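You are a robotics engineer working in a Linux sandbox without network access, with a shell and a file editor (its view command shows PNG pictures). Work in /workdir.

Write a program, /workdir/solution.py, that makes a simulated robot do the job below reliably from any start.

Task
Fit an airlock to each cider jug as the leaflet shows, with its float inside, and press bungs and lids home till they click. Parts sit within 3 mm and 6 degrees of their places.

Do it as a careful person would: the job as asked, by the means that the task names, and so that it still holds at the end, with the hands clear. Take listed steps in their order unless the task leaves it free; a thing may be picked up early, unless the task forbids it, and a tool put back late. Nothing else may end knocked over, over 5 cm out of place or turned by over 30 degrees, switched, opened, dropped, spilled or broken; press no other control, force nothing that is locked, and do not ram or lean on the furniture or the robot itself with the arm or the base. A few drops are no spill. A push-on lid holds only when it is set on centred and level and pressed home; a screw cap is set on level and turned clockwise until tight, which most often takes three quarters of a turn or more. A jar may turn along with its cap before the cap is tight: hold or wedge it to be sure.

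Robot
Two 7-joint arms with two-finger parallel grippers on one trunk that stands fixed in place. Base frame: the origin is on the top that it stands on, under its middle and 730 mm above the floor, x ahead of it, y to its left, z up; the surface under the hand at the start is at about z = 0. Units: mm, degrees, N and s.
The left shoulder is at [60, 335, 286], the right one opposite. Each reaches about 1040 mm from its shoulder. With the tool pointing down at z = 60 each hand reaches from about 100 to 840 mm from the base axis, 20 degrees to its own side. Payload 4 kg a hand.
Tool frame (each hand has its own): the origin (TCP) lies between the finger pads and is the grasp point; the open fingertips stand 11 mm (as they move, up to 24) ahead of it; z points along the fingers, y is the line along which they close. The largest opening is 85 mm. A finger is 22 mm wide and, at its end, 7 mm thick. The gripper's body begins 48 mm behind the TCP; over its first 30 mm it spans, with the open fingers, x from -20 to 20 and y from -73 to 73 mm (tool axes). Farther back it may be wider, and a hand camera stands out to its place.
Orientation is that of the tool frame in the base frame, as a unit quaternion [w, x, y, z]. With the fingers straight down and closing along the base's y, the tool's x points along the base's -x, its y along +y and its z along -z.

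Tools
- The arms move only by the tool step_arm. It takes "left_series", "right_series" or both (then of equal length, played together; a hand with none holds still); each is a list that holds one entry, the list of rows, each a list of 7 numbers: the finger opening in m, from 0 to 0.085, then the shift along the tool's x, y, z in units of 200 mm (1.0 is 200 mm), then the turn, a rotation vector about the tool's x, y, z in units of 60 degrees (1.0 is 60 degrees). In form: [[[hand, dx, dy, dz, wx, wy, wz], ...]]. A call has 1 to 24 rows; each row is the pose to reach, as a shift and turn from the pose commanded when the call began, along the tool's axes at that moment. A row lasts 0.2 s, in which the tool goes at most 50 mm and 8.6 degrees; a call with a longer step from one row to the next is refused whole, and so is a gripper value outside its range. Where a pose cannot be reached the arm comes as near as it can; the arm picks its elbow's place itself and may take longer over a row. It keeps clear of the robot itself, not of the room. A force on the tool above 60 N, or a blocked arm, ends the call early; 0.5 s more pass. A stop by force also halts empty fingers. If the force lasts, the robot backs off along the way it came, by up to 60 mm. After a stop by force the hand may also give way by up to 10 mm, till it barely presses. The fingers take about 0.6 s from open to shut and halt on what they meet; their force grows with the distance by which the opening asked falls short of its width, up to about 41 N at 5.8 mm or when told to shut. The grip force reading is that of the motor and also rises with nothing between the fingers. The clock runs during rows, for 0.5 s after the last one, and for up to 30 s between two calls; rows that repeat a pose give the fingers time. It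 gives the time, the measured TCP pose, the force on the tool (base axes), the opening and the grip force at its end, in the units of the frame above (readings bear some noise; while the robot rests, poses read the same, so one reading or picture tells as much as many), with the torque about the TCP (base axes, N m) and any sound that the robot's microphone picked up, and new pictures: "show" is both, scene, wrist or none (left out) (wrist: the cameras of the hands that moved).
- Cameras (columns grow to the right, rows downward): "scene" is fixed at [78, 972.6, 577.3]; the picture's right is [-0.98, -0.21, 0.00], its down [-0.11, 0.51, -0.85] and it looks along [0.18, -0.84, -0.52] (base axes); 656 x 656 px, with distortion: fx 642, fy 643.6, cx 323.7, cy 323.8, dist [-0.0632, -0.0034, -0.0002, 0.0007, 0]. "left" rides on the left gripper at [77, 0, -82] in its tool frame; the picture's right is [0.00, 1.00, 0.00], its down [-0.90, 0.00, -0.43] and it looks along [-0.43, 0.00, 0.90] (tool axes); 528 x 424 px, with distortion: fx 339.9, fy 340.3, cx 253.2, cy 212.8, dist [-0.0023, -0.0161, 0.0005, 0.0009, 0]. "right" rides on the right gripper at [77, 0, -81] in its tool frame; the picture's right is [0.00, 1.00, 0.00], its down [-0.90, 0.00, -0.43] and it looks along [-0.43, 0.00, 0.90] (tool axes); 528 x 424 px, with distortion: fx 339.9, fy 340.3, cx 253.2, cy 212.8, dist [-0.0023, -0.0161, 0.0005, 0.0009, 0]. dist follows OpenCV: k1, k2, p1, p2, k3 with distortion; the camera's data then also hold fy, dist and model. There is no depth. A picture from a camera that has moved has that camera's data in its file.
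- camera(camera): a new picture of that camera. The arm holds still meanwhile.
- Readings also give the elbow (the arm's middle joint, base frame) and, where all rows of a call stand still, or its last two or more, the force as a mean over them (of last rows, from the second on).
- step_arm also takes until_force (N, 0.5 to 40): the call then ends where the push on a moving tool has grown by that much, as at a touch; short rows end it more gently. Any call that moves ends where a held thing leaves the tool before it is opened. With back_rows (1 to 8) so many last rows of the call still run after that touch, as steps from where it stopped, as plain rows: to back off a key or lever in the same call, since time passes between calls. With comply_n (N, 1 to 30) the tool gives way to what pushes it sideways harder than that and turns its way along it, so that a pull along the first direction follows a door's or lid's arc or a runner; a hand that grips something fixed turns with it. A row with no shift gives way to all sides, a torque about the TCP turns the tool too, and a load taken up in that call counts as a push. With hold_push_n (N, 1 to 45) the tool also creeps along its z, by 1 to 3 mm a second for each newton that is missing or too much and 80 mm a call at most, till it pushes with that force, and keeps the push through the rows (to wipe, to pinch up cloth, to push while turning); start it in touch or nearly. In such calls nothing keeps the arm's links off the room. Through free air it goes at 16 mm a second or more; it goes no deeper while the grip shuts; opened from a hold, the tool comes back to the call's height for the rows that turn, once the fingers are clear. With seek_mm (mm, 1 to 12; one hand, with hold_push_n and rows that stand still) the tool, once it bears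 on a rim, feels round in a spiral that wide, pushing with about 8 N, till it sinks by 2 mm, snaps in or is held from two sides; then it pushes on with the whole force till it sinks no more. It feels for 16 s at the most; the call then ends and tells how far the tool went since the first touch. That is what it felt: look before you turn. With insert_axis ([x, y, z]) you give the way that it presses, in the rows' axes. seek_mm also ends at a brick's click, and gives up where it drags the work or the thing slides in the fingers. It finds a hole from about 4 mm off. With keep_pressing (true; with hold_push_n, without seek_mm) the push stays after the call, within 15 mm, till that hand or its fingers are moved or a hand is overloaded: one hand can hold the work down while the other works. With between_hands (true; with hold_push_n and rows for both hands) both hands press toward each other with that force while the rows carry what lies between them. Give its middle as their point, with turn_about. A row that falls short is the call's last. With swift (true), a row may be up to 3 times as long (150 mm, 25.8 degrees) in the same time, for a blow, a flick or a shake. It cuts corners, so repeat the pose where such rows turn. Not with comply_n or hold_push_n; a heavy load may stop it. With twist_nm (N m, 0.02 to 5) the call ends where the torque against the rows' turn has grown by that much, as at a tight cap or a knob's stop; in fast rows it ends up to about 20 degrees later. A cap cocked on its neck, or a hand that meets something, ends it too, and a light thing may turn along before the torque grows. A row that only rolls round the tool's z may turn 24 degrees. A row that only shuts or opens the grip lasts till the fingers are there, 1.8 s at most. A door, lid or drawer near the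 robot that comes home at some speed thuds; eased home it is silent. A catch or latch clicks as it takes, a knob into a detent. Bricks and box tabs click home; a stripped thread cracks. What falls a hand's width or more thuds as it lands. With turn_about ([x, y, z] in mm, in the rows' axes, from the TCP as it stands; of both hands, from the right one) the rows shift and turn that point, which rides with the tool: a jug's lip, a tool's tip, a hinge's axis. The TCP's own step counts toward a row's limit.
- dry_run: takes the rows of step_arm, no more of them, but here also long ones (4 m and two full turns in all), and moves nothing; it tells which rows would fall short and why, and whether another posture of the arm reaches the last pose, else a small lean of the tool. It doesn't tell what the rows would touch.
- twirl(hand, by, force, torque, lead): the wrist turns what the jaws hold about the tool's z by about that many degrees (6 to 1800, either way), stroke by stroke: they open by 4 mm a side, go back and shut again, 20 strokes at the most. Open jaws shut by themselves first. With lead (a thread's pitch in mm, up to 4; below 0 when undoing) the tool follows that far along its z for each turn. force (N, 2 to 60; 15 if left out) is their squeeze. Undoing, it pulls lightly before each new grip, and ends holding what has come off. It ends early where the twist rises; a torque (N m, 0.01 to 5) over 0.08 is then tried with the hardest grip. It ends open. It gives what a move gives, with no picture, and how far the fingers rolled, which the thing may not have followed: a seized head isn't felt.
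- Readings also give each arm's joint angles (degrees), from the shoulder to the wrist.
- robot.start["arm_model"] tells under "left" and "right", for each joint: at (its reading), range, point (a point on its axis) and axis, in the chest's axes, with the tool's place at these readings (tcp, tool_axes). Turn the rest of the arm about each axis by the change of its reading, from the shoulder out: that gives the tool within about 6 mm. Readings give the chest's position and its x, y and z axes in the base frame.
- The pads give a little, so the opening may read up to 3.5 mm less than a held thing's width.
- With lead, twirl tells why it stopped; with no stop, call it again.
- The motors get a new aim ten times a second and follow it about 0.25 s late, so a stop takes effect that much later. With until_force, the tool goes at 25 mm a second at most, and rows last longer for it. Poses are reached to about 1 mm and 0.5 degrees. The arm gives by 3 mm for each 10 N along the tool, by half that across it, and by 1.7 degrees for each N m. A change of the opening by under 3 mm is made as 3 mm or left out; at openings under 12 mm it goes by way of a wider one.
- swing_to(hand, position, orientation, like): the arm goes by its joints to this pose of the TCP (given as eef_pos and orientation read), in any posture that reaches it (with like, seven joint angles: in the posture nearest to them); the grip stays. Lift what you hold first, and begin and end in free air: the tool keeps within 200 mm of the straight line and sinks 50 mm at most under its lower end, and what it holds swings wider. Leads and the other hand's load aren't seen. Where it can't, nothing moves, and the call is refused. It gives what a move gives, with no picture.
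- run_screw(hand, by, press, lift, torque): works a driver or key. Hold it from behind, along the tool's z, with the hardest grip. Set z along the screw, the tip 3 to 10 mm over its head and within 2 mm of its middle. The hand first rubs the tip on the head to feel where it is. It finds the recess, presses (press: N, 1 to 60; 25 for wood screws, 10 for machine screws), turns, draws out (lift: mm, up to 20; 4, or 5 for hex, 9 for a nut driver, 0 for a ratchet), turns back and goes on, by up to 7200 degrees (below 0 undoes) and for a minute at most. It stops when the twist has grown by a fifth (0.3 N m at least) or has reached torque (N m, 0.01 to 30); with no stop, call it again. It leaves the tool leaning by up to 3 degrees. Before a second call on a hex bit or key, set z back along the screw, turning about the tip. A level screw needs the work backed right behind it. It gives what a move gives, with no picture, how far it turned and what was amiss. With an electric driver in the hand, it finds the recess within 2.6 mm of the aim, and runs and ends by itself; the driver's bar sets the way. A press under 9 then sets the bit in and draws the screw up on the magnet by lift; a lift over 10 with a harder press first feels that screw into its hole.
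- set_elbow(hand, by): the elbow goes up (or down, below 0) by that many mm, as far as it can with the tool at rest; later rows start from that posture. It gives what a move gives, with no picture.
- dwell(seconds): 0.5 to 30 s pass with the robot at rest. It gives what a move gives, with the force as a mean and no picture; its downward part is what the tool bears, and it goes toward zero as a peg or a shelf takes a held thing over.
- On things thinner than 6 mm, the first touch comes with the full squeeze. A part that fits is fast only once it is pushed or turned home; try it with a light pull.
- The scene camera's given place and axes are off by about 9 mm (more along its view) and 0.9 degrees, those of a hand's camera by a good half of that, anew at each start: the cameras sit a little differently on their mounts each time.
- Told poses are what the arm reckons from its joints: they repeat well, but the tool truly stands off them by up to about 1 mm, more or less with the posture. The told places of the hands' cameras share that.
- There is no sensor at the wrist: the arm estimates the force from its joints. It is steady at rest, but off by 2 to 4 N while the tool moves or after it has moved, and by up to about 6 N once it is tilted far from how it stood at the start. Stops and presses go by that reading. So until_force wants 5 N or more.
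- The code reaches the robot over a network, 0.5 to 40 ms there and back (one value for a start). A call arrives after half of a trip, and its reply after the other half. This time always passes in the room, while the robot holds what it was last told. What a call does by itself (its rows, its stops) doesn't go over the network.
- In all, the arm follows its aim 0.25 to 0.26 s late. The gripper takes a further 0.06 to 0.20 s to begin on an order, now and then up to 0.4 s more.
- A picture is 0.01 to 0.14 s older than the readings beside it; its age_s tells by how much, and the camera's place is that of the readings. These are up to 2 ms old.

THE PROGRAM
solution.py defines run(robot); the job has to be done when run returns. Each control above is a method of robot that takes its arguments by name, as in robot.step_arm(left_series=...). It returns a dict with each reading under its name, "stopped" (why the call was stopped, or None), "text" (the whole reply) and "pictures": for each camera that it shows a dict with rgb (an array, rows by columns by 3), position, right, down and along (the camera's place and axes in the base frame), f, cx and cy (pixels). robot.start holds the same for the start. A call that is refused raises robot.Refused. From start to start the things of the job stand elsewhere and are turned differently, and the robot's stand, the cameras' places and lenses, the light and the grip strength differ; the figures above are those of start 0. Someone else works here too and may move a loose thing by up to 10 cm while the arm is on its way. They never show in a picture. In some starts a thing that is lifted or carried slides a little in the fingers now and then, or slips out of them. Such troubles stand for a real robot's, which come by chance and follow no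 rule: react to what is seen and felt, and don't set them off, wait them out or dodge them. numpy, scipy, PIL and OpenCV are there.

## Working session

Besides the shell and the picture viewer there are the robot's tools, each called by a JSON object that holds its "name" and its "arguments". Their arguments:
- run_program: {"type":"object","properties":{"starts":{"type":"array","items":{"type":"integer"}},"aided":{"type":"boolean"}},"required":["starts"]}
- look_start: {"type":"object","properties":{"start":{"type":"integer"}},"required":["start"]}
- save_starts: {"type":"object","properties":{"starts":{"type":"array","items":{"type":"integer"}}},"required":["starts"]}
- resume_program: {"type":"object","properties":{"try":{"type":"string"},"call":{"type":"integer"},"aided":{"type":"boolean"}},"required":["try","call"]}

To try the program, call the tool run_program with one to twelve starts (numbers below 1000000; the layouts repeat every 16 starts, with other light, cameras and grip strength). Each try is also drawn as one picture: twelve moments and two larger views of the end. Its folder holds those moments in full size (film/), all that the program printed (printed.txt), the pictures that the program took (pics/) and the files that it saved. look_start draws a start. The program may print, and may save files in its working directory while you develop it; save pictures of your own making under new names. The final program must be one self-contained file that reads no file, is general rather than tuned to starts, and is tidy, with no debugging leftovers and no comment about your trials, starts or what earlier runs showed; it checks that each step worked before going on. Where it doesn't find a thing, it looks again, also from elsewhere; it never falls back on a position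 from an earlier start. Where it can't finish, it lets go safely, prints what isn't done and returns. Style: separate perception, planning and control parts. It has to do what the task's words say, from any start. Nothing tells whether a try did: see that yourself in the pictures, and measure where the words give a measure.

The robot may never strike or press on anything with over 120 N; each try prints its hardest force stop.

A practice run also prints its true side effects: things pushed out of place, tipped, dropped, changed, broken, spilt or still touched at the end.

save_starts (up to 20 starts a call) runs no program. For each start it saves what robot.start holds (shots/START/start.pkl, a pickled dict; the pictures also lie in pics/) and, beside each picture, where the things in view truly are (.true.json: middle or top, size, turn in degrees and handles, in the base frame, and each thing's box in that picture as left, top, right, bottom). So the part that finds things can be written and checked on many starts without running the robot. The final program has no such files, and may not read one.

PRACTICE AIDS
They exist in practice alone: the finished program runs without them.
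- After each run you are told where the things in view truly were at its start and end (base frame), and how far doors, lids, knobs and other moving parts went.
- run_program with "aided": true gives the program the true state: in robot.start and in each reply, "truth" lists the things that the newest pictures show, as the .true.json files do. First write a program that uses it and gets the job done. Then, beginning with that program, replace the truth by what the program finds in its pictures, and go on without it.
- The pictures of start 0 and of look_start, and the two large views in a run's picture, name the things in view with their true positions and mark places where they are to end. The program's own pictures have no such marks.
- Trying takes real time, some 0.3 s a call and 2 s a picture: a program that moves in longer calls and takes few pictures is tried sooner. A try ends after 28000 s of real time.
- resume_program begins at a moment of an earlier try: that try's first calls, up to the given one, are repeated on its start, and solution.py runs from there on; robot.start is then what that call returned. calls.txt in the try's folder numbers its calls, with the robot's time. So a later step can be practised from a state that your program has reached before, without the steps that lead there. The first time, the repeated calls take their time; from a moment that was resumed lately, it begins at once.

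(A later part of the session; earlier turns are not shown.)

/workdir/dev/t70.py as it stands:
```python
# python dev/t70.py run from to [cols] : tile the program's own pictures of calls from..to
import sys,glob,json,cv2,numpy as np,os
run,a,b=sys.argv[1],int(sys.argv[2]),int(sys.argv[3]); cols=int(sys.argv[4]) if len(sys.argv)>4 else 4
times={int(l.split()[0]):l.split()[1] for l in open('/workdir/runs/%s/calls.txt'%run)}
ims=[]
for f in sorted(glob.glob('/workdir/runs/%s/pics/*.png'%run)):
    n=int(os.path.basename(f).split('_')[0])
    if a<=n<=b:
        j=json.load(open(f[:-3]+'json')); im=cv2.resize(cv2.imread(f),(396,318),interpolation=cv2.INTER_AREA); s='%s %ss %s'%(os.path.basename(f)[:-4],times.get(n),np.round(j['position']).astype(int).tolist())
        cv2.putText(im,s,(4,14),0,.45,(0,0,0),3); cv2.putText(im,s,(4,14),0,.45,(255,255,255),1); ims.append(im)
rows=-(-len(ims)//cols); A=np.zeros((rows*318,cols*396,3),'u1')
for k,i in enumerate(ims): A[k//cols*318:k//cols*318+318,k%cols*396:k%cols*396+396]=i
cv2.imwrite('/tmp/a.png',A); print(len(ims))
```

{"name": "run_program", "arguments": {"starts": [3004,3006,3008,3009,3010,3011,3012,3013,3014,3015,3017,3021], "aided": false}}

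```text
start 3004: the program ran to its end; ended at 926 s after 485 calls; force stops 0; side effects: none; picture: runs/029_start3004/film.png
truly, at the start (base frame, mm): cider carrier middle [230.0, -99.0, 76.0], turned -73.0 degrees; airlock body middle [357.0, 249.0, 58.0], turned -109.0 degrees; airlock float middle [378.0, 133.0, 10.0], turned -113.0 degrees; airlock body middle [298.0, 217.0, 58.0], turned -109.0 degrees; airlock float middle [222.0, 243.0, 27.0], turned -109.0 degrees; airlock body middle [324.0, 155.0, 58.0], turned -109.0 degrees; airlock float middle [204.0, 191.0, 27.0], turned -109.0 degrees; bored bung middle [223.0, -316.0, 23.0], turned 128.0 degrees; airlock lid middle [305.0, -340.0, 15.0], turned -90.0 degrees; bored bung middle [245.0, -395.0, 23.0], turned -90.0 degrees; airlock lid middle [331.0, -406.0, 15.0], turned -152.0 degrees; bored bung middle [168.0, -452.0, 23.0], turned -148.0 degrees; airlock lid middle [266.0, -456.0, 15.0], turned 6.0 degrees; airlock leaflet middle [547.0, -122.0, 133.0], turned -85.0 degrees; bung board middle [270.0, -395.0, 5.0], turned -90.0 degrees; empty cider bottle middle [800.0, -420.0, 220.0], turned 180.0 degrees
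truly, at the end (base frame, mm): cider carrier middle [230.0, -99.0, 76.0], turned -73.0 degrees; airlock body middle [230.0, -99.0, 178.0], turned -165.0 degrees; airlock body middle [201.0, -4.0, 178.0], turned -121.0 degrees; airlock body middle [259.0, -195.0, 178.0], turned 164.0 degrees; airlock float middle [230.0, -99.0, 191.0], turned -159.0 degrees; bored bung middle [259.0, -195.0, 152.0], turned 115.0 degrees; airlock lid middle [201.0, -4.0, 220.0], turned -134.0 degrees; bored bung middle [201.0, -4.0, 152.0], turned -148.0 degrees; airlock lid middle [259.0, -195.0, 220.0], turned -147.0 degrees; bored bung middle [230.0, -99.0, 152.0], turned -176.0 degrees; airlock lid middle [230.0, -99.0, 220.0], turned 9.0 degrees
truly, parts that move: shaker cradle slides from -8 (shut) to 8 (open) mm: -0 at the start, -0 to -0 on the way, -0 at the end
All three airlocks are fitted.

start 3006: the program ran to its end; ended at 1092 s after 530 calls; force stops 0; side effects: none; picture: runs/029_start3006/film.png
truly, at the start (base frame, mm): cider carrier middle [281.0, 250.0, 76.0], turned -97.0 degrees; airlock body middle [388.0, 598.0, 58.0], turned -87.0 degrees; airlock float middle [451.0, 625.0, 10.0], turned -87.0 degrees; airlock body middle [345.0, 546.0, 58.0], turned -87.0 degrees; airlock float middle [265.0, 543.0, 27.0], turned -87.0 degrees; airlock body middle [437.0, 548.0, 45.0], turned 134.0 degrees; airlock float middle [419.0, 426.0, 18.0], turned 78.0 degrees; bored bung middle [253.0, 57.0, 17.0], turned 62.0 degrees; airlock lid middle [361.0, 26.0, 15.0], turned -156.0 degrees; bored bung middle [295.0, -45.0, 23.0], turned -90.0 degrees; airlock lid middle [377.0, -59.0, 15.0], turned -8.0 degrees; bored bung middle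 [199.0, -118.0, 17.0], turned -48.0 degrees; airlock lid middle [367.0, -178.0, 6.0], turned -127.0 degrees; bung board middle [320.0, -45.0, 5.0], turned -90.0 degrees; airlock board middle [325.0, 545.0, 23.0], turned -87.0 degrees; airlock leaflet middle [594.0, 255.0, 133.0], turned -92.0 degrees
truly, at the end (base frame, mm): cider carrier middle [281.0, 250.0, 76.0], turned -97.0 degrees; airlock body middle [295.0, 349.0, 178.0], turned -95.0 degrees; airlock body middle [282.0, 250.0, 178.0], turned -111.0 degrees; airlock body middle [269.0, 151.0, 178.0], turned 6.0 degrees; bored bung middle [269.0, 150.0, 152.0], turned 122.0 degrees; airlock lid middle [282.0, 250.0, 220.0], turned -164.0 degrees; bored bung middle [281.0, 250.0, 152.0], turned -23.0 degrees; airlock lid middle [269.0, 151.0, 220.0], turned -29.0 degrees; bored bung middle [294.0, 349.0, 152.0], turned -104.0 degrees; airlock lid middle [295.0, 349.0, 220.0], turned -90.0 degrees; airlock board middle [325.0, 545.0, 23.0], turned -87.0 degrees
Setback: the bung isn't in the hand.
All three airlocks are fitted.

start 3008: the program ran to its end; ended at 916 s after 474 calls; force stops 0; side effects: none; picture: runs/029_start3008/film.png
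truly, at the start (base frame, mm): cider carrier middle [269.0, 180.0, 76.0], turned -87.0 degrees; airlock body middle [473.0, 476.0, 16.0], turned -82.0 degrees; airlock float middle [204.0, 537.0, 27.0], turned -88.0 degrees; airlock body middle [286.0, 484.0, 58.0], turned -88.0 degrees; airlock float middle [206.0, 482.0, 27.0], turned -88.0 degrees; airlock body middle [383.0, 391.0, 45.0], turned -94.0 degrees; airlock float middle [208.0, 427.0, 27.0], turned -88.0 degrees; bored bung middle [217.0, -29.0, 23.0], turned 148.0 degrees; airlock lid middle [305.0, -40.0, 15.0], turned -90.0 degrees; bored bung middle [245.0, -95.0, 23.0], turned -90.0 degrees; airlock lid middle [340.0, -95.0, 15.0], turned -90.0 degrees; bored bung middle [191.0, -153.0, 23.0], turned 84.0 degrees; airlock lid middle [346.0, -266.0, 6.0], turned -63.0 degrees; airlock board middle [266.0, 484.0, 23.0], turned -88.0 degrees; airlock leaflet middle [538.0, 241.0, 133.0], turned -96.0 degrees; empty cider bottle middle [800.0, -120.0, 220.0], turned -180.0 degrees
truly, at the end (base frame, mm): cider carrier middle [269.0, 180.0, 76.0], turned -87.0 degrees; airlock body middle [264.0, 280.0, 178.0], turned -112.0 degrees; airlock body middle [275.0, 80.0, 178.0], turned -100.0 degrees; airlock body middle [270.0, 180.0, 178.0], turned -135.0 degrees; bored bung middle [275.0, 80.0, 152.0], turned 165.0 degrees; airlock lid middle [264.0, 280.0, 220.0], turned -27.0 degrees; bored bung middle [264.0, 280.0, 152.0], turned 3.0 degrees; airlock lid middle [275.0, 80.0, 220.0], turned -103.0 degrees; bored bung middle [269.0, 180.0, 152.0], turned 86.0 degrees; airlock lid middle [270.0, 180.0, 220.0], turned -61.0 degrees; airlock board middle [266.0, 484.0, 23.0], turned -88.0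 degrees
All three airlocks are fitted.

start 3009: the program ran to its end; ended at 1022 s after 520 calls; force stops 0; side effects: none; picture: runs/029_start3009/film.png
truly, at the start (base frame, mm): cider carrier middle [277.0, 246.0, 76.0], turned -77.0 degrees; airlock body middle [407.0, 719.0, 17.0], turned 176.0 degrees; airlock float middle [260.0, 580.0, 27.0], turned -90.0 degrees; airlock body middle [522.0, 545.0, 17.0], turned 89.0 degrees; airlock float middle [260.0, 525.0, 27.0], turned -90.0 degrees; airlock body middle [436.0, 483.0, 45.0], turned 26.0 degrees; airlock float middle [260.0, 470.0, 27.0], turned -90.0 degrees; bored bung middle [260.0, 10.0, 23.0], turned -90.0 degrees; airlock lid middle [355.0, 10.0, 15.0], turned -90.0 degrees; bored bung middle [295.0, -45.0, 23.0], turned -90.0 degrees; airlock lid middle [376.0, -46.0, 15.0], turned 95.0 degrees; bored bung middle [207.0, -142.0, 14.0], turned 45.0 degrees; airlock lid middle [356.0, -179.0, 6.0], turned 52.0 degrees; bung board middle [320.0, -45.0, 5.0], turned -90.0 degrees; airlock leaflet middle [573.0, 228.0, 133.0], turned -88.0 degrees; airlock board middle [320.0, 525.0, 23.0], turned -90.0 degrees
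truly, at the end (base frame, mm): cider carrier middle [277.0, 246.0, 76.0], turned -77.0 degrees; airlock body middle [300.0, 148.0, 178.0], turned 123.0 degrees; airlock body middle [255.0, 343.0, 178.0], turned 136.0 degrees; airlock body middle [278.0, 245.0, 178.0], turned 9.0 degrees; bored bung middle [277.0, 246.0, 152.0], turned -77.0 degrees; airlock lid middle [300.0, 148.0, 220.0], turned -93.0 degrees; bored bung middle [255.0, 343.0, 152.0], turned 28.0 degrees; airlock lid middle [278.0, 245.0, 220.0], turned 167.0 degrees; bored bung middle [300.0, 148.0, 152.0], turned 58.0 degrees; airlock lid middle [255.0, 343.0, 220.0], turned 168.0 degrees; airlock board middle [320.0, 525.0, 23.0], turned -90.0 degrees
Setback: the body isn't where it was.
All three airlocks are fitted.

start 3010: the program ran to its end; ended at 863 s after 432 calls; force stops 0; side effects: none; picture: runs/029_start3010/film.png
truly, at the start (base frame, mm): cider carrier middle [329.0, 236.0, 76.0], turned -88.0 degrees; airlock body middle [429.0, 474.0, 45.0], turned -149.0 degrees; airlock float middle [264.0, 570.0, 27.0], turned -93.0 degrees; airlock body middle [340.0, 510.0, 58.0], turned -93.0 degrees; airlock float middle [438.0, 622.0, 18.0], turned 132.0 degrees; airlock body middle [436.0, 532.0, 45.0], turned 76.0 degrees; airlock float middle [257.0, 460.0, 27.0], turned -93.0 degrees; bored bung middle [255.0, 0.0, 23.0], turned -89.0 degrees; airlock lid middle [350.0, 2.0, 15.0], turned -89.0 degrees; bored bung middle [292.0, -54.0, 23.0], turned -89.0 degrees; airlock lid middle [387.0, -52.0, 15.0], turned -89.0 degrees; bored bung middle [195.0, -71.0, 17.0], turned -62.0 degrees; airlock lid middle [332.0, -144.0, 13.0], turned 35.0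 degrees; airlock board middle [320.0, 512.0, 23.0], turned -93.0 degrees; bung board middle [317.0, -54.0, 5.0], turned -89.0 degrees; airlock leaflet middle [588.0, 217.0, 133.0], turned -85.0 degrees
truly, at the end (base frame, mm): cider carrier middle [329.0, 236.0, 76.0], turned -88.0 degrees; airlock body middle [332.0, 135.0, 178.0], turned 152.0 degrees; airlock body middle [327.0, 335.0, 178.0], turned -121.0 degrees; airlock body middle [329.0, 235.0, 178.0], turned 18.0 degrees; bored bung middle [329.0, 236.0, 152.0], turned -71.0 degrees; airlock lid middle [329.0, 235.0, 220.0], turned -87.0 degrees; bored bung middle [327.0, 336.0, 152.0], turned -88.0 degrees; airlock lid middle [327.0, 335.0, 220.0], turned -42.0 degrees; bored bung middle [332.0, 136.0, 152.0], turned -6.0 degrees; airlock lid middle [332.0, 135.0, 220.0], turned 8.0 degrees; airlock board middle [320.0, 512.0, 23.0], turned -93.0 degrees
All three airlocks are fitted.

start 3011: the program ran to its end; ended at 1006 s after 493 calls; force stops 0; side effects: none; picture: runs/029_start3011/film.png
truly, at the start (base frame, mm): cider carrier middle [289.0, 239.0, 76.0], turned -95.0 degrees; airlock body middle [386.0, 624.0, 45.0], turned -5.0 degrees; airlock float middle [260.0, 580.0, 27.0], turned -90.0 degrees; airlock body middle [340.0, 525.0, 58.0], turned -90.0 degrees; airlock float middle [260.0, 525.0, 27.0], turned -90.0 degrees; airlock body middle [509.0, 558.0, 16.0], turned -89.0 degrees; airlock float middle [445.0, 458.0, 10.0], turned 90.0 degrees; bored bung middle [247.0, 14.0, 23.0], turned -86.0 degrees; airlock lid middle [321.0, -22.0, 15.0], turned -110.0 degrees; bored bung middle [254.0, -62.0, 23.0], turned -175.0 degrees; airlock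 lid middle [387.0, -7.0, 15.0], turned 104.0 degrees; bored bung middle [249.0, -149.0, 17.0], turned 131.0 degrees; airlock lid middle [321.0, -112.0, 15.0], turned -106.0 degrees; airlock board middle [320.0, 525.0, 23.0], turned -90.0 degrees; airlock leaflet middle [593.0, 221.0, 133.0], turned -92.0 degrees; bung board middle [310.0, -37.0, 5.0], turned -86.0 degrees
truly, at the end (base frame, mm): cider carrier middle [289.0, 239.0, 76.0], turned -95.0 degrees; airlock body middle [298.0, 338.0, 178.0], turned -11.0 degrees; airlock body middle [289.0, 239.0, 178.0], turned -96.0 degrees; airlock body middle [280.0, 139.0, 178.0], turned 149.0 degrees; bored bung middle [289.0, 239.0, 152.0], turned -62.0 degrees; airlock lid middle [289.0, 239.0, 220.0], turned -85.0 degrees; bored bung middle [279.0, 139.0, 152.0], turned -136.0 degrees; airlock lid middle [280.0, 139.0, 220.0], turned 98.0 degrees; bored bung middle [298.0, 338.0, 152.0], turned -96.0 degrees; airlock lid middle [298.0, 338.0, 220.0], turned -65.0 degrees; airlock board middle [320.0, 525.0, 23.0], turned -90.0 degrees
All three airlocks are fitted.

start 3012: the program ran to its end; ended at 894 s after 461 calls; force stops 0; side effects: none; picture: runs/029_start3012/film.png
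truly, at the start (base frame, mm): cider carrier middle [221.0, 204.0, 76.0], turned -99.0 degrees; airlock body middle [319.0, 552.0, 58.0], turned -89.0 degrees; airlock float middle [194.0, 555.0, 27.0], turned -89.0 degrees; airlock body middle [275.0, 501.0, 58.0], turned -89.0 degrees; airlock float middle [389.0, 467.0, 18.0], turned -91.0 degrees; airlock body middle [371.0, 574.0, 45.0], turned -122.0 degrees; airlock float middle [196.0, 445.0, 27.0], turned -89.0 degrees; bored bung middle [222.0, -30.0, 23.0], turned 165.0 degrees; airlock lid middle [305.0, -40.0, 15.0], turned -90.0 degrees; bored bung middle [245.0, -95.0, 23.0], turned -90.0 degrees; airlock lid middle [340.0, -95.0, 15.0], turned -90.0 degrees; bored bung middle [372.0, -40.0, 23.0], turned 10.0 degrees; airlock lid middle [366.0, -179.0, 12.0], turned 23.0 degrees; airlock leaflet middle [545.0, 157.0, 133.0], turned -88.0 degrees; airlock board middle [255.0, 501.0, 23.0], turned -89.0 degrees; bung board middle [270.0, -95.0, 5.0], turned -90.0 degrees
truly, at the end (base frame, mm): cider carrier middle [221.0, 204.0, 76.0], turned -99.0 degrees; airlock body middle [237.0, 303.0, 178.0], turned -175.0 degrees; airlock body middle [205.0, 105.0, 178.0], turned 127.0 degrees; airlock body middle [221.0, 204.0, 178.0], turned 171.0 degrees; airlock float middle [221.0, 205.0, 191.0], turned -82.0 degrees; bored bung middle [205.0, 105.0, 152.0], turned 156.0 degrees; airlock lid middle [237.0, 303.0, 220.0], turned -47.0 degrees; bored bung middle [221.0, 204.0, 152.0], turned -84.0 degrees; airlock lid middle [205.0, 105.0, 220.0], turned -85.0 degrees; bored bung middle [237.0, 303.0, 152.0], turned -14.0 degrees; airlock lid middle [221.0, 204.0, 220.0], turned 175.0 degrees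; airlock board middle [255.0, 501.0, 23.0], turned -89.0 degrees
All three airlocks are fitted.

start 3013: the program ran to its end; ended at 929 s after 476 calls; force stops 0; side effects: none; picture: runs/029_start3013/film.png
truly, at the start (base frame, mm): cider carrier middle [216.0, 231.0, 76.0], turned -91.0 degrees; airlock body middle [322.0, 532.0, 45.0], turned -91.0 degrees; airlock float middle [149.0, 601.0, 27.0], turned -93.0 degrees; airlock body middle [226.0, 542.0, 58.0], turned -93.0 degrees; airlock float middle [146.0, 546.0, 27.0], turned -93.0 degrees; airlock body middle [327.0, 591.0, 45.0], turned 142.0 degrees; airlock float middle [208.0, 428.0, 18.0], turned 179.0 degrees; bored bung middle [186.0, 5.0, 23.0], turned -75.0 degrees; airlock lid middle [248.0, 2.0, 15.0], turned -87.0 degrees; bored bung middle [191.0, -56.0, 23.0], turned -87.0 degrees; airlock lid middle [286.0, -51.0, 15.0], turned -87.0 degrees; bored bung middle [115.0, -88.0, 23.0], turned 171.0 degrees; airlock lid middle [270.0, -142.0, 13.0], turned -20.0 degrees; airlock leaflet middle [469.0, 135.0, 133.0], turned -93.0 degrees; bung board middle [216.0, -55.0, 5.0], turned -87.0 degrees; airlock board middle [206.0, 543.0, 23.0], turned -93.0 degrees
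truly, at the end (base frame, mm): cider carrier middle [216.0, 231.0, 76.0], turned -91.0 degrees; airlock body middle [213.0, 131.0, 178.0], turned 178.0 degrees; airlock body middle [218.0, 331.0, 178.0], turned -141.0 degrees; airlock body middle [216.0, 231.0, 178.0], turned 141.0 degrees; bored bung middle [218.0, 331.0, 152.0], turned -32.0 degrees; airlock lid middle [218.0, 331.0, 220.0], turned 32.0 degrees; bored bung middle [216.0, 231.0, 152.0], turned -75.0 degrees; airlock lid middle [213.0, 131.0, 220.0], turned -74.0 degrees; bored bung middle [213.0, 131.0, 152.0], turned -130.0 degrees; airlock lid middle [216.0, 231.0, 220.0], turned 19.0 degrees; airlock board middle [206.0, 543.0, 23.0], turned -93.0 degrees
All three airlocks are fitted.

start 3014: the program ran to its end; ended at 931 s after 464 calls; force stops 0; side effects: none; picture: runs/029_start3014/film.png
truly, at the start (base frame, mm): cider carrier middle [303.0, 243.0, 76.0], turned -90.0 degrees; airlock body middle [385.0, 575.0, 58.0], turned -90.0 degrees; airlock float middle [260.0, 580.0, 27.0], turned -90.0 degrees; airlock body middle [374.0, 345.0, 16.0], turned 11.0 degrees; airlock float middle [260.0, 525.0, 27.0], turned -90.0 degrees; airlock body middle [433.0, 521.0, 45.0], turned 127.0 degrees; airlock float middle [439.0, 426.0, 18.0], turned 141.0 degrees; bored bung middle [246.0, 32.0, 23.0], turned -22.0 degrees; airlock lid middle [355.0, 10.0, 15.0], turned -90.0 degrees; bored bung middle [269.0, -33.0, 23.0], turned 93.0 degrees; airlock lid middle [390.0, -45.0, 15.0], turned -90.0 degrees; bored bung middle [278.0, -150.0, 17.0], turned -22.0 degrees; airlock lid middle [344.0, -118.0, 15.0], turned 100.0 degrees; airlock board middle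 [320.0, 525.0, 23.0], turned -90.0 degrees; bung board middle [320.0, -45.0, 5.0], turned -90.0 degrees; airlock leaflet middle [574.0, 262.0, 133.0], turned -90.0 degrees
truly, at the end (base frame, mm): cider carrier middle [303.0, 243.0, 76.0], turned -90.0 degrees; airlock body middle [303.0, 343.0, 178.0], turned -105.0 degrees; airlock body middle [304.0, 143.0, 178.0], turned -121.0 degrees; airlock body middle [303.0, 243.0, 178.0], turned 112.0 degrees; bored bung middle [303.0, 243.0, 152.0], turned 52.0 degrees; airlock lid middle [303.0, 243.0, 220.0], turned -30.0 degrees; bored bung middle [304.0, 143.0, 152.0], turned 93.0 degrees; airlock lid middle [303.0, 343.0, 220.0], turned -1.0 degrees; bored bung middle [303.0, 343.0, 152.0], turned -30.0 degrees; airlock lid middle [304.0, 143.0, 220.0], turned 85.0 degrees; airlock board middle [320.0, 525.0, 23.0], turned -90.0 degrees
All three airlocks are fitted.

start 3015: the program ran to its end; ended at 1208 s after 550 calls; force stops 0; side effects: none; picture: runs/029_start3015/film.png
truly, at the start (base frame, mm): cider carrier middle [242.0, -97.0, 76.0], turned -90.0 degrees; airlock body middle [331.0, 94.0, 17.0], turned 82.0 degrees; airlock float middle [303.0, 67.0, 18.0], turned -110.0 degrees; airlock body middle [303.0, 203.0, 58.0], turned -99.0 degrees; airlock float middle [224.0, 215.0, 27.0], turned -99.0 degrees; airlock body middle [415.0, 116.0, 16.0], turned -159.0 degrees; airlock float middle [215.0, 161.0, 27.0], turned -99.0 degrees; bored bung middle [210.0, -340.0, 23.0], turned -90.0 degrees; airlock lid middle [270.0, -306.0, 14.0], turned 77.0 degrees; bored bung middle [245.0, -395.0, 23.0], turned -90.0 degrees; airlock lid middle [340.0, -395.0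, 15.0], turned -90.0 degrees; bored bung middle [151.0, -500.0, 17.0], turned 5.0 degrees; airlock lid middle [257.0, -528.0, 6.0], turned 126.0 degrees; airlock leaflet middle [546.0, -8.0, 133.0], turned -85.0 degrees; bung board middle [270.0, -395.0, 5.0], turned -90.0 degrees; empty cider bottle middle [800.0, -420.0, 220.0], turned 180.0 degrees
truly, at the end (base frame, mm): cider carrier middle [242.0, -97.0, 76.0], turned -90.0 degrees; airlock body middle [243.0, -197.0, 178.0], turned -111.0 degrees; airlock body middle [242.0, -97.0, 178.0], turned -159.0 degrees; airlock body middle [242.0, 3.0, 178.0], turned 63.0 degrees; bored bung middle [242.0, -97.0, 152.0], turned -135.0 degrees; airlock lid middle [242.0, 3.0, 220.0], turned 93.0 degrees; bored bung middle [243.0, -197.0, 152.0], turned -118.0 degrees; airlock lid middle [243.0, -197.0, 220.0], turned -91.0 degrees; bored bung middle [242.0, 3.0, 152.0], turned -90.0 degrees; airlock lid middle [242.0, -97.0, 220.0], turned 126.0 degrees
truly, parts that move: shaker cradle slides from -8 (shut) to 8 (open) mm: -0 at the start, -0 to -0 on the way, -0 at the end; shaker clamp screw turns from 0 (shut) to 720 (open) degrees: 0 at the start, 0 to 0 on the way, 0 at the end; shaker clamp arm turns from 0 (shut) to 110 (open) degrees: 0 at the start, 0 to 0 on the way, 0 at the end
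Setback: the bung isn't in the hand.
Setback: the float isn't where it was.
All three airlocks are fitted.

start 3017: the program ran to its end; ended at 957 s after 469 calls; force stops 0; side effects: none; picture: runs/029_start3017/film.png
truly, at the start (base frame, mm): cider carrier middle [279.0, 194.0, 76.0], turned -88.0 degrees; airlock body middle [460.0, 392.0, 17.0], turned -48.0 degrees; airlock float middle [256.0, 557.0, 27.0], turned -96.0 degrees; airlock body middle [470.0, 507.0, 16.0], turned 119.0 degrees; airlock float middle [380.0, 377.0, 18.0], turned 7.0 degrees; airlock body middle [369.0, 438.0, 58.0], turned -97.0 degrees; airlock float middle [456.0, 352.0, 18.0], turned -65.0 degrees; bored bung middle [260.0, -40.0, 23.0], turned -90.0 degrees; airlock lid middle [356.0, -16.0, 15.0], turned -157.0 degrees; bored bung middle [301.0, -115.0, 23.0], turned 58.0 degrees; airlock lid middle [419.0, -127.0, 15.0], turned -55.0 degrees; bored bung middle [228.0, -122.0, 23.0], turned 49.0 degrees; airlock lid middle [347.0, -226.0, 6.0], turned -53.0 degrees; bung board middle [320.0, -95.0, 5.0], turned -90.0 degrees; airlock leaflet middle [564.0, 144.0, 133.0], turned -94.0 degrees; airlock board middle [310.0, 496.0, 23.0], turned -96.0 degrees
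truly, at the end (base frame, mm): cider carrier middle [279.0, 194.0, 76.0], turned -88.0 degrees; airlock body middle [283.0, 94.0, 178.0], turned -133.0 degrees; airlock body middle [275.0, 294.0, 178.0], turned -128.0 degrees; airlock body middle [279.0, 194.0, 178.0], turned -154.0 degrees; bored bung middle [279.0, 194.0, 152.0], turned -43.0 degrees; airlock lid middle [275.0, 294.0, 220.0], turned -154.0 degrees; bored bung middle [275.0, 294.0, 152.0], turned 150.0 degrees; airlock lid middle [283.0, 94.0, 220.0], turned -22.0 degrees; bored bung middle [283.0, 94.0, 152.0], turned 51.0 degrees; airlock lid middle [279.0, 194.0, 220.0], turned -81.0 degrees
All three airlocks are fitted.

start 3021: the program ran to its end; ended at 1196 s after 541 calls; force stops 0; side effects: none; picture: runs/029_start3021/film.png
truly, at the start (base frame, mm): cider carrier middle [223.0, 249.0, 76.0], turned -79.0 degrees; airlock body middle [285.0, 575.0, 58.0], turned -90.0 degrees; airlock float middle [336.0, 524.0, 18.0], turned 156.0 degrees; airlock body middle [240.0, 525.0, 58.0], turned -90.0 degrees; airlock body middle [335.0, 473.0, 45.0], turned -138.0 degrees; airlock float middle [344.0, 596.0, 10.0], turned 86.0 degrees; bored bung middle [160.0, 10.0, 23.0], turned -90.0 degrees; airlock lid middle [241.0, 27.0, 15.0], turned -171.0 degrees; bored bung middle [172.0, -60.0, 23.0], turned 29.0 degrees; airlock lid middle [290.0, -45.0, 15.0], turned -90.0 degrees; bored bung middle [322.0, -103.0, 23.0], turned 161.0 degrees; airlock lid middle [234.0, -122.0, 15.0], turned -2.0 degrees; airlock leaflet middle [474.0, 195.0, 133.0], turned -96.0 degrees; bung board middle [220.0, -45.0, 5.0], turned -90.0 degrees; airlock board middle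 [220.0, 525.0, 23.0], turned -90.0 degrees; empty cider bottle middle [750.0, -70.0, 220.0], turned 180.0 degrees
truly, at the end (base frame, mm): cider carrier middle [223.0, 249.0, 76.0], turned -79.0 degrees; airlock body middle [224.0, 249.0, 178.0], turned -139.0 degrees; airlock float middle [204.0, 348.0, 191.0], turned 163.0 degrees; airlock body middle [204.0, 348.0, 178.0], turned -94.0 degrees; airlock float middle [224.0, 250.0, 191.0], turned -67.0 degrees; airlock body middle [243.0, 152.0, 178.0], turned -142.0 degrees; bored bung middle [204.0, 347.0, 152.0], turned -65.0 degrees; airlock lid middle [241.0, 27.0, 15.0], turned -171.0 degrees; bored bung middle [223.0, 249.0, 152.0], turned 86.0 degrees; airlock lid middle [290.0, -45.0, 15.0], turned -90.0 degrees; bored bung middle [243.0, 151.0, 152.0], turned 144.0 degrees; airlock lid middle [234.0, -122.0, 15.0], turned -2.0 degrees; airlock board middle [220.0, 525.0, 23.0], turned -90.0 degrees
truly, parts that move: shaker start button slides from 0 (shut) to 4 (open) mm: -0 at the start, -0 to -0 on the way, -0 at the end; shaker cradle slides from -8 (shut) to 8 (open) mm: -0 at the start, -0 to -0 on the way, -0 at the end
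Setback: the float isn't in the hand.
Setback: the left arm was stopped: stopped (left hand): the held thing left the tool; the commanded pose is now the measured one.
No further float was found.
Not done: 1 x float, 3 x lid.
```

```bash
cd /workdir; ls runs/029_start3021/pics | grep png | sed 's/.png//;s/_left/L/;s/_right/R/' | tr '\n' ' '; ls runs/029_start3021/film
```

```text
000L 000R 000_scene 006R 009R 012R 015R 019R 023R 028R 033L 036L 039L 041L 044L 048L 052L 058L 064L 068L 070L 079L 081L 102L 108L 113L 115L 124L 127L 163L 168L 174L 176L 184L 187L 218L 224L 229L 231L 241L 244L 252L 257L 262L 265L 274L 276L 281L 286L 290L 292L 302L 304L 306L 308L 313L 315L 319L 325L 329L 331L 339L 344L 349L 354L 361L 364L 368L 370L 375L 380L 385L 387L 396L 398L 404L 409L 418L 420L 423L 425L 427L 430L 432L 435L 438L 440L 442L 444L 446L 448L 451L 455L 459L 462L 464L 467L 470L 474L 477L 479L 482L 484L 486L 489L 491L 494L 496L 499L 501L 504L 507L 509L 514L 517L 519L 521L 523L 526L 528L 531L 535R 538R 541R 543R 548L 550L 553L 555L 559R 561R 564R 566R 568R 571R 573R 576R 579R 582R 584R 586R 591L 594L 00_0s.png
01_45s.png
02_81s.png
03_154s.png
04_220s.png
05_307s.png
06_383s.png
07_531s.png
08_729s.png
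09_912s.png
10_1068s.png
11_1196s.png
```

View /workdir/runs/029_start3021/film.png

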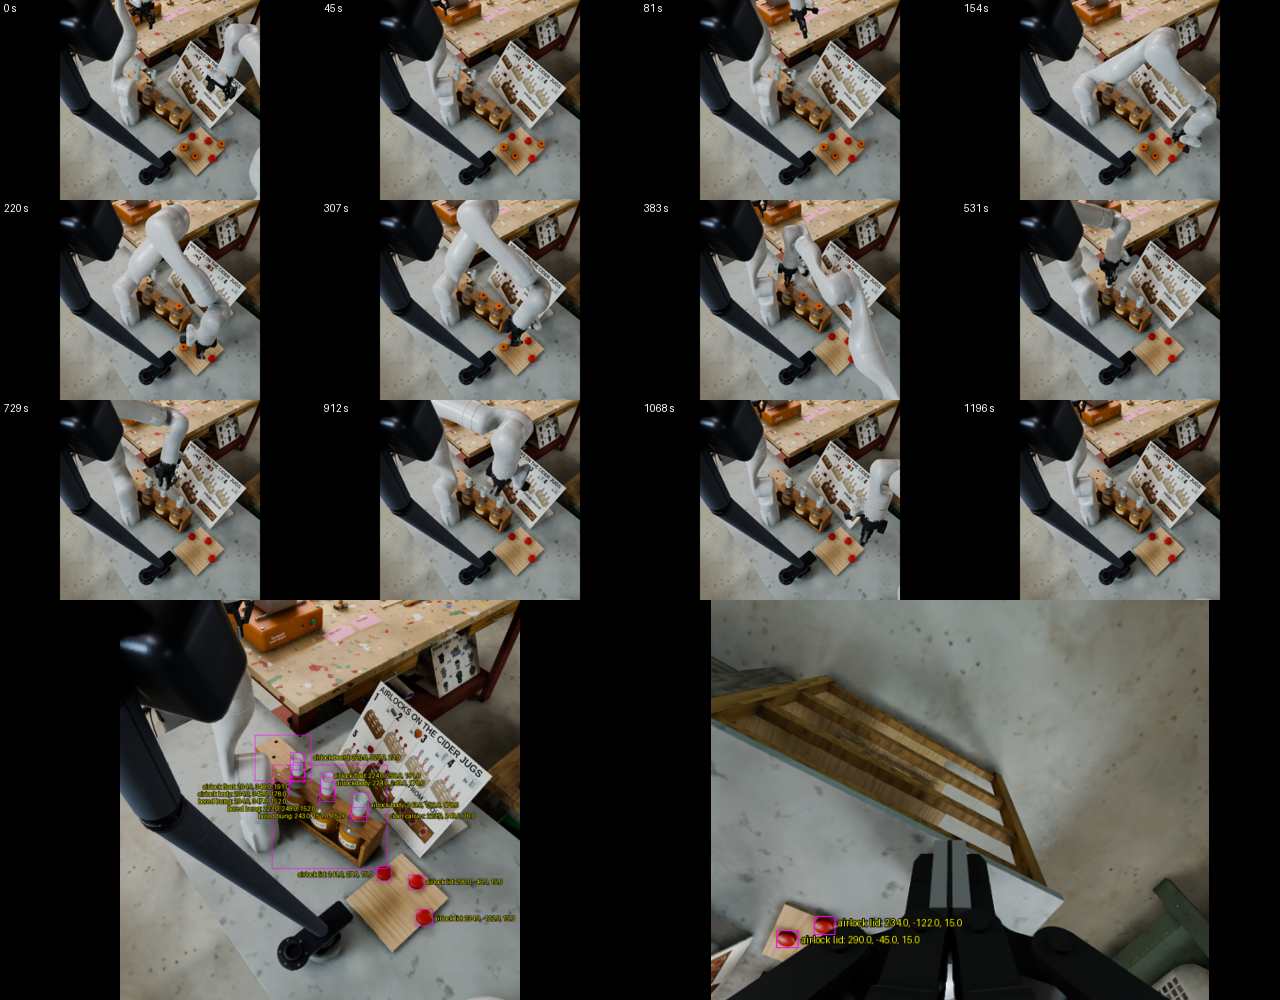

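```bash
cd /workdir && python dev/t70.py 029_start3021 400 480 6; sed -n '398,422p' runs/029_start3021/calls.txt | tr '\n' ';'
```

```text
26
398 849.2 s step_arm;399 852.7 s swing_to;400 853.4 s step_arm;401 855.7 s swing_to;402 858.0 s swing_to;403 858.8 s step_arm;404 861.0 s swing_to;405 863.4 s swing_to;406 864.1 s step_arm;407 877.9 s swing_to;408 880.0 s swing_to;409 880.7 s step_arm;410 881.5 s step_arm;411 883.5 s swing_to;412 885.5 s swing_to;413 886.3 s step_arm;414 890.1 s swing_to;415 890.8 s step_arm;416 894.2 s swing_to;417 897.5 s swing_to;418 898.2 s step_arm;419 902.6 s swing_to;420 904.7 s swing_to;421 905.4 s step_arm;422 908.7 s swing_to;
```

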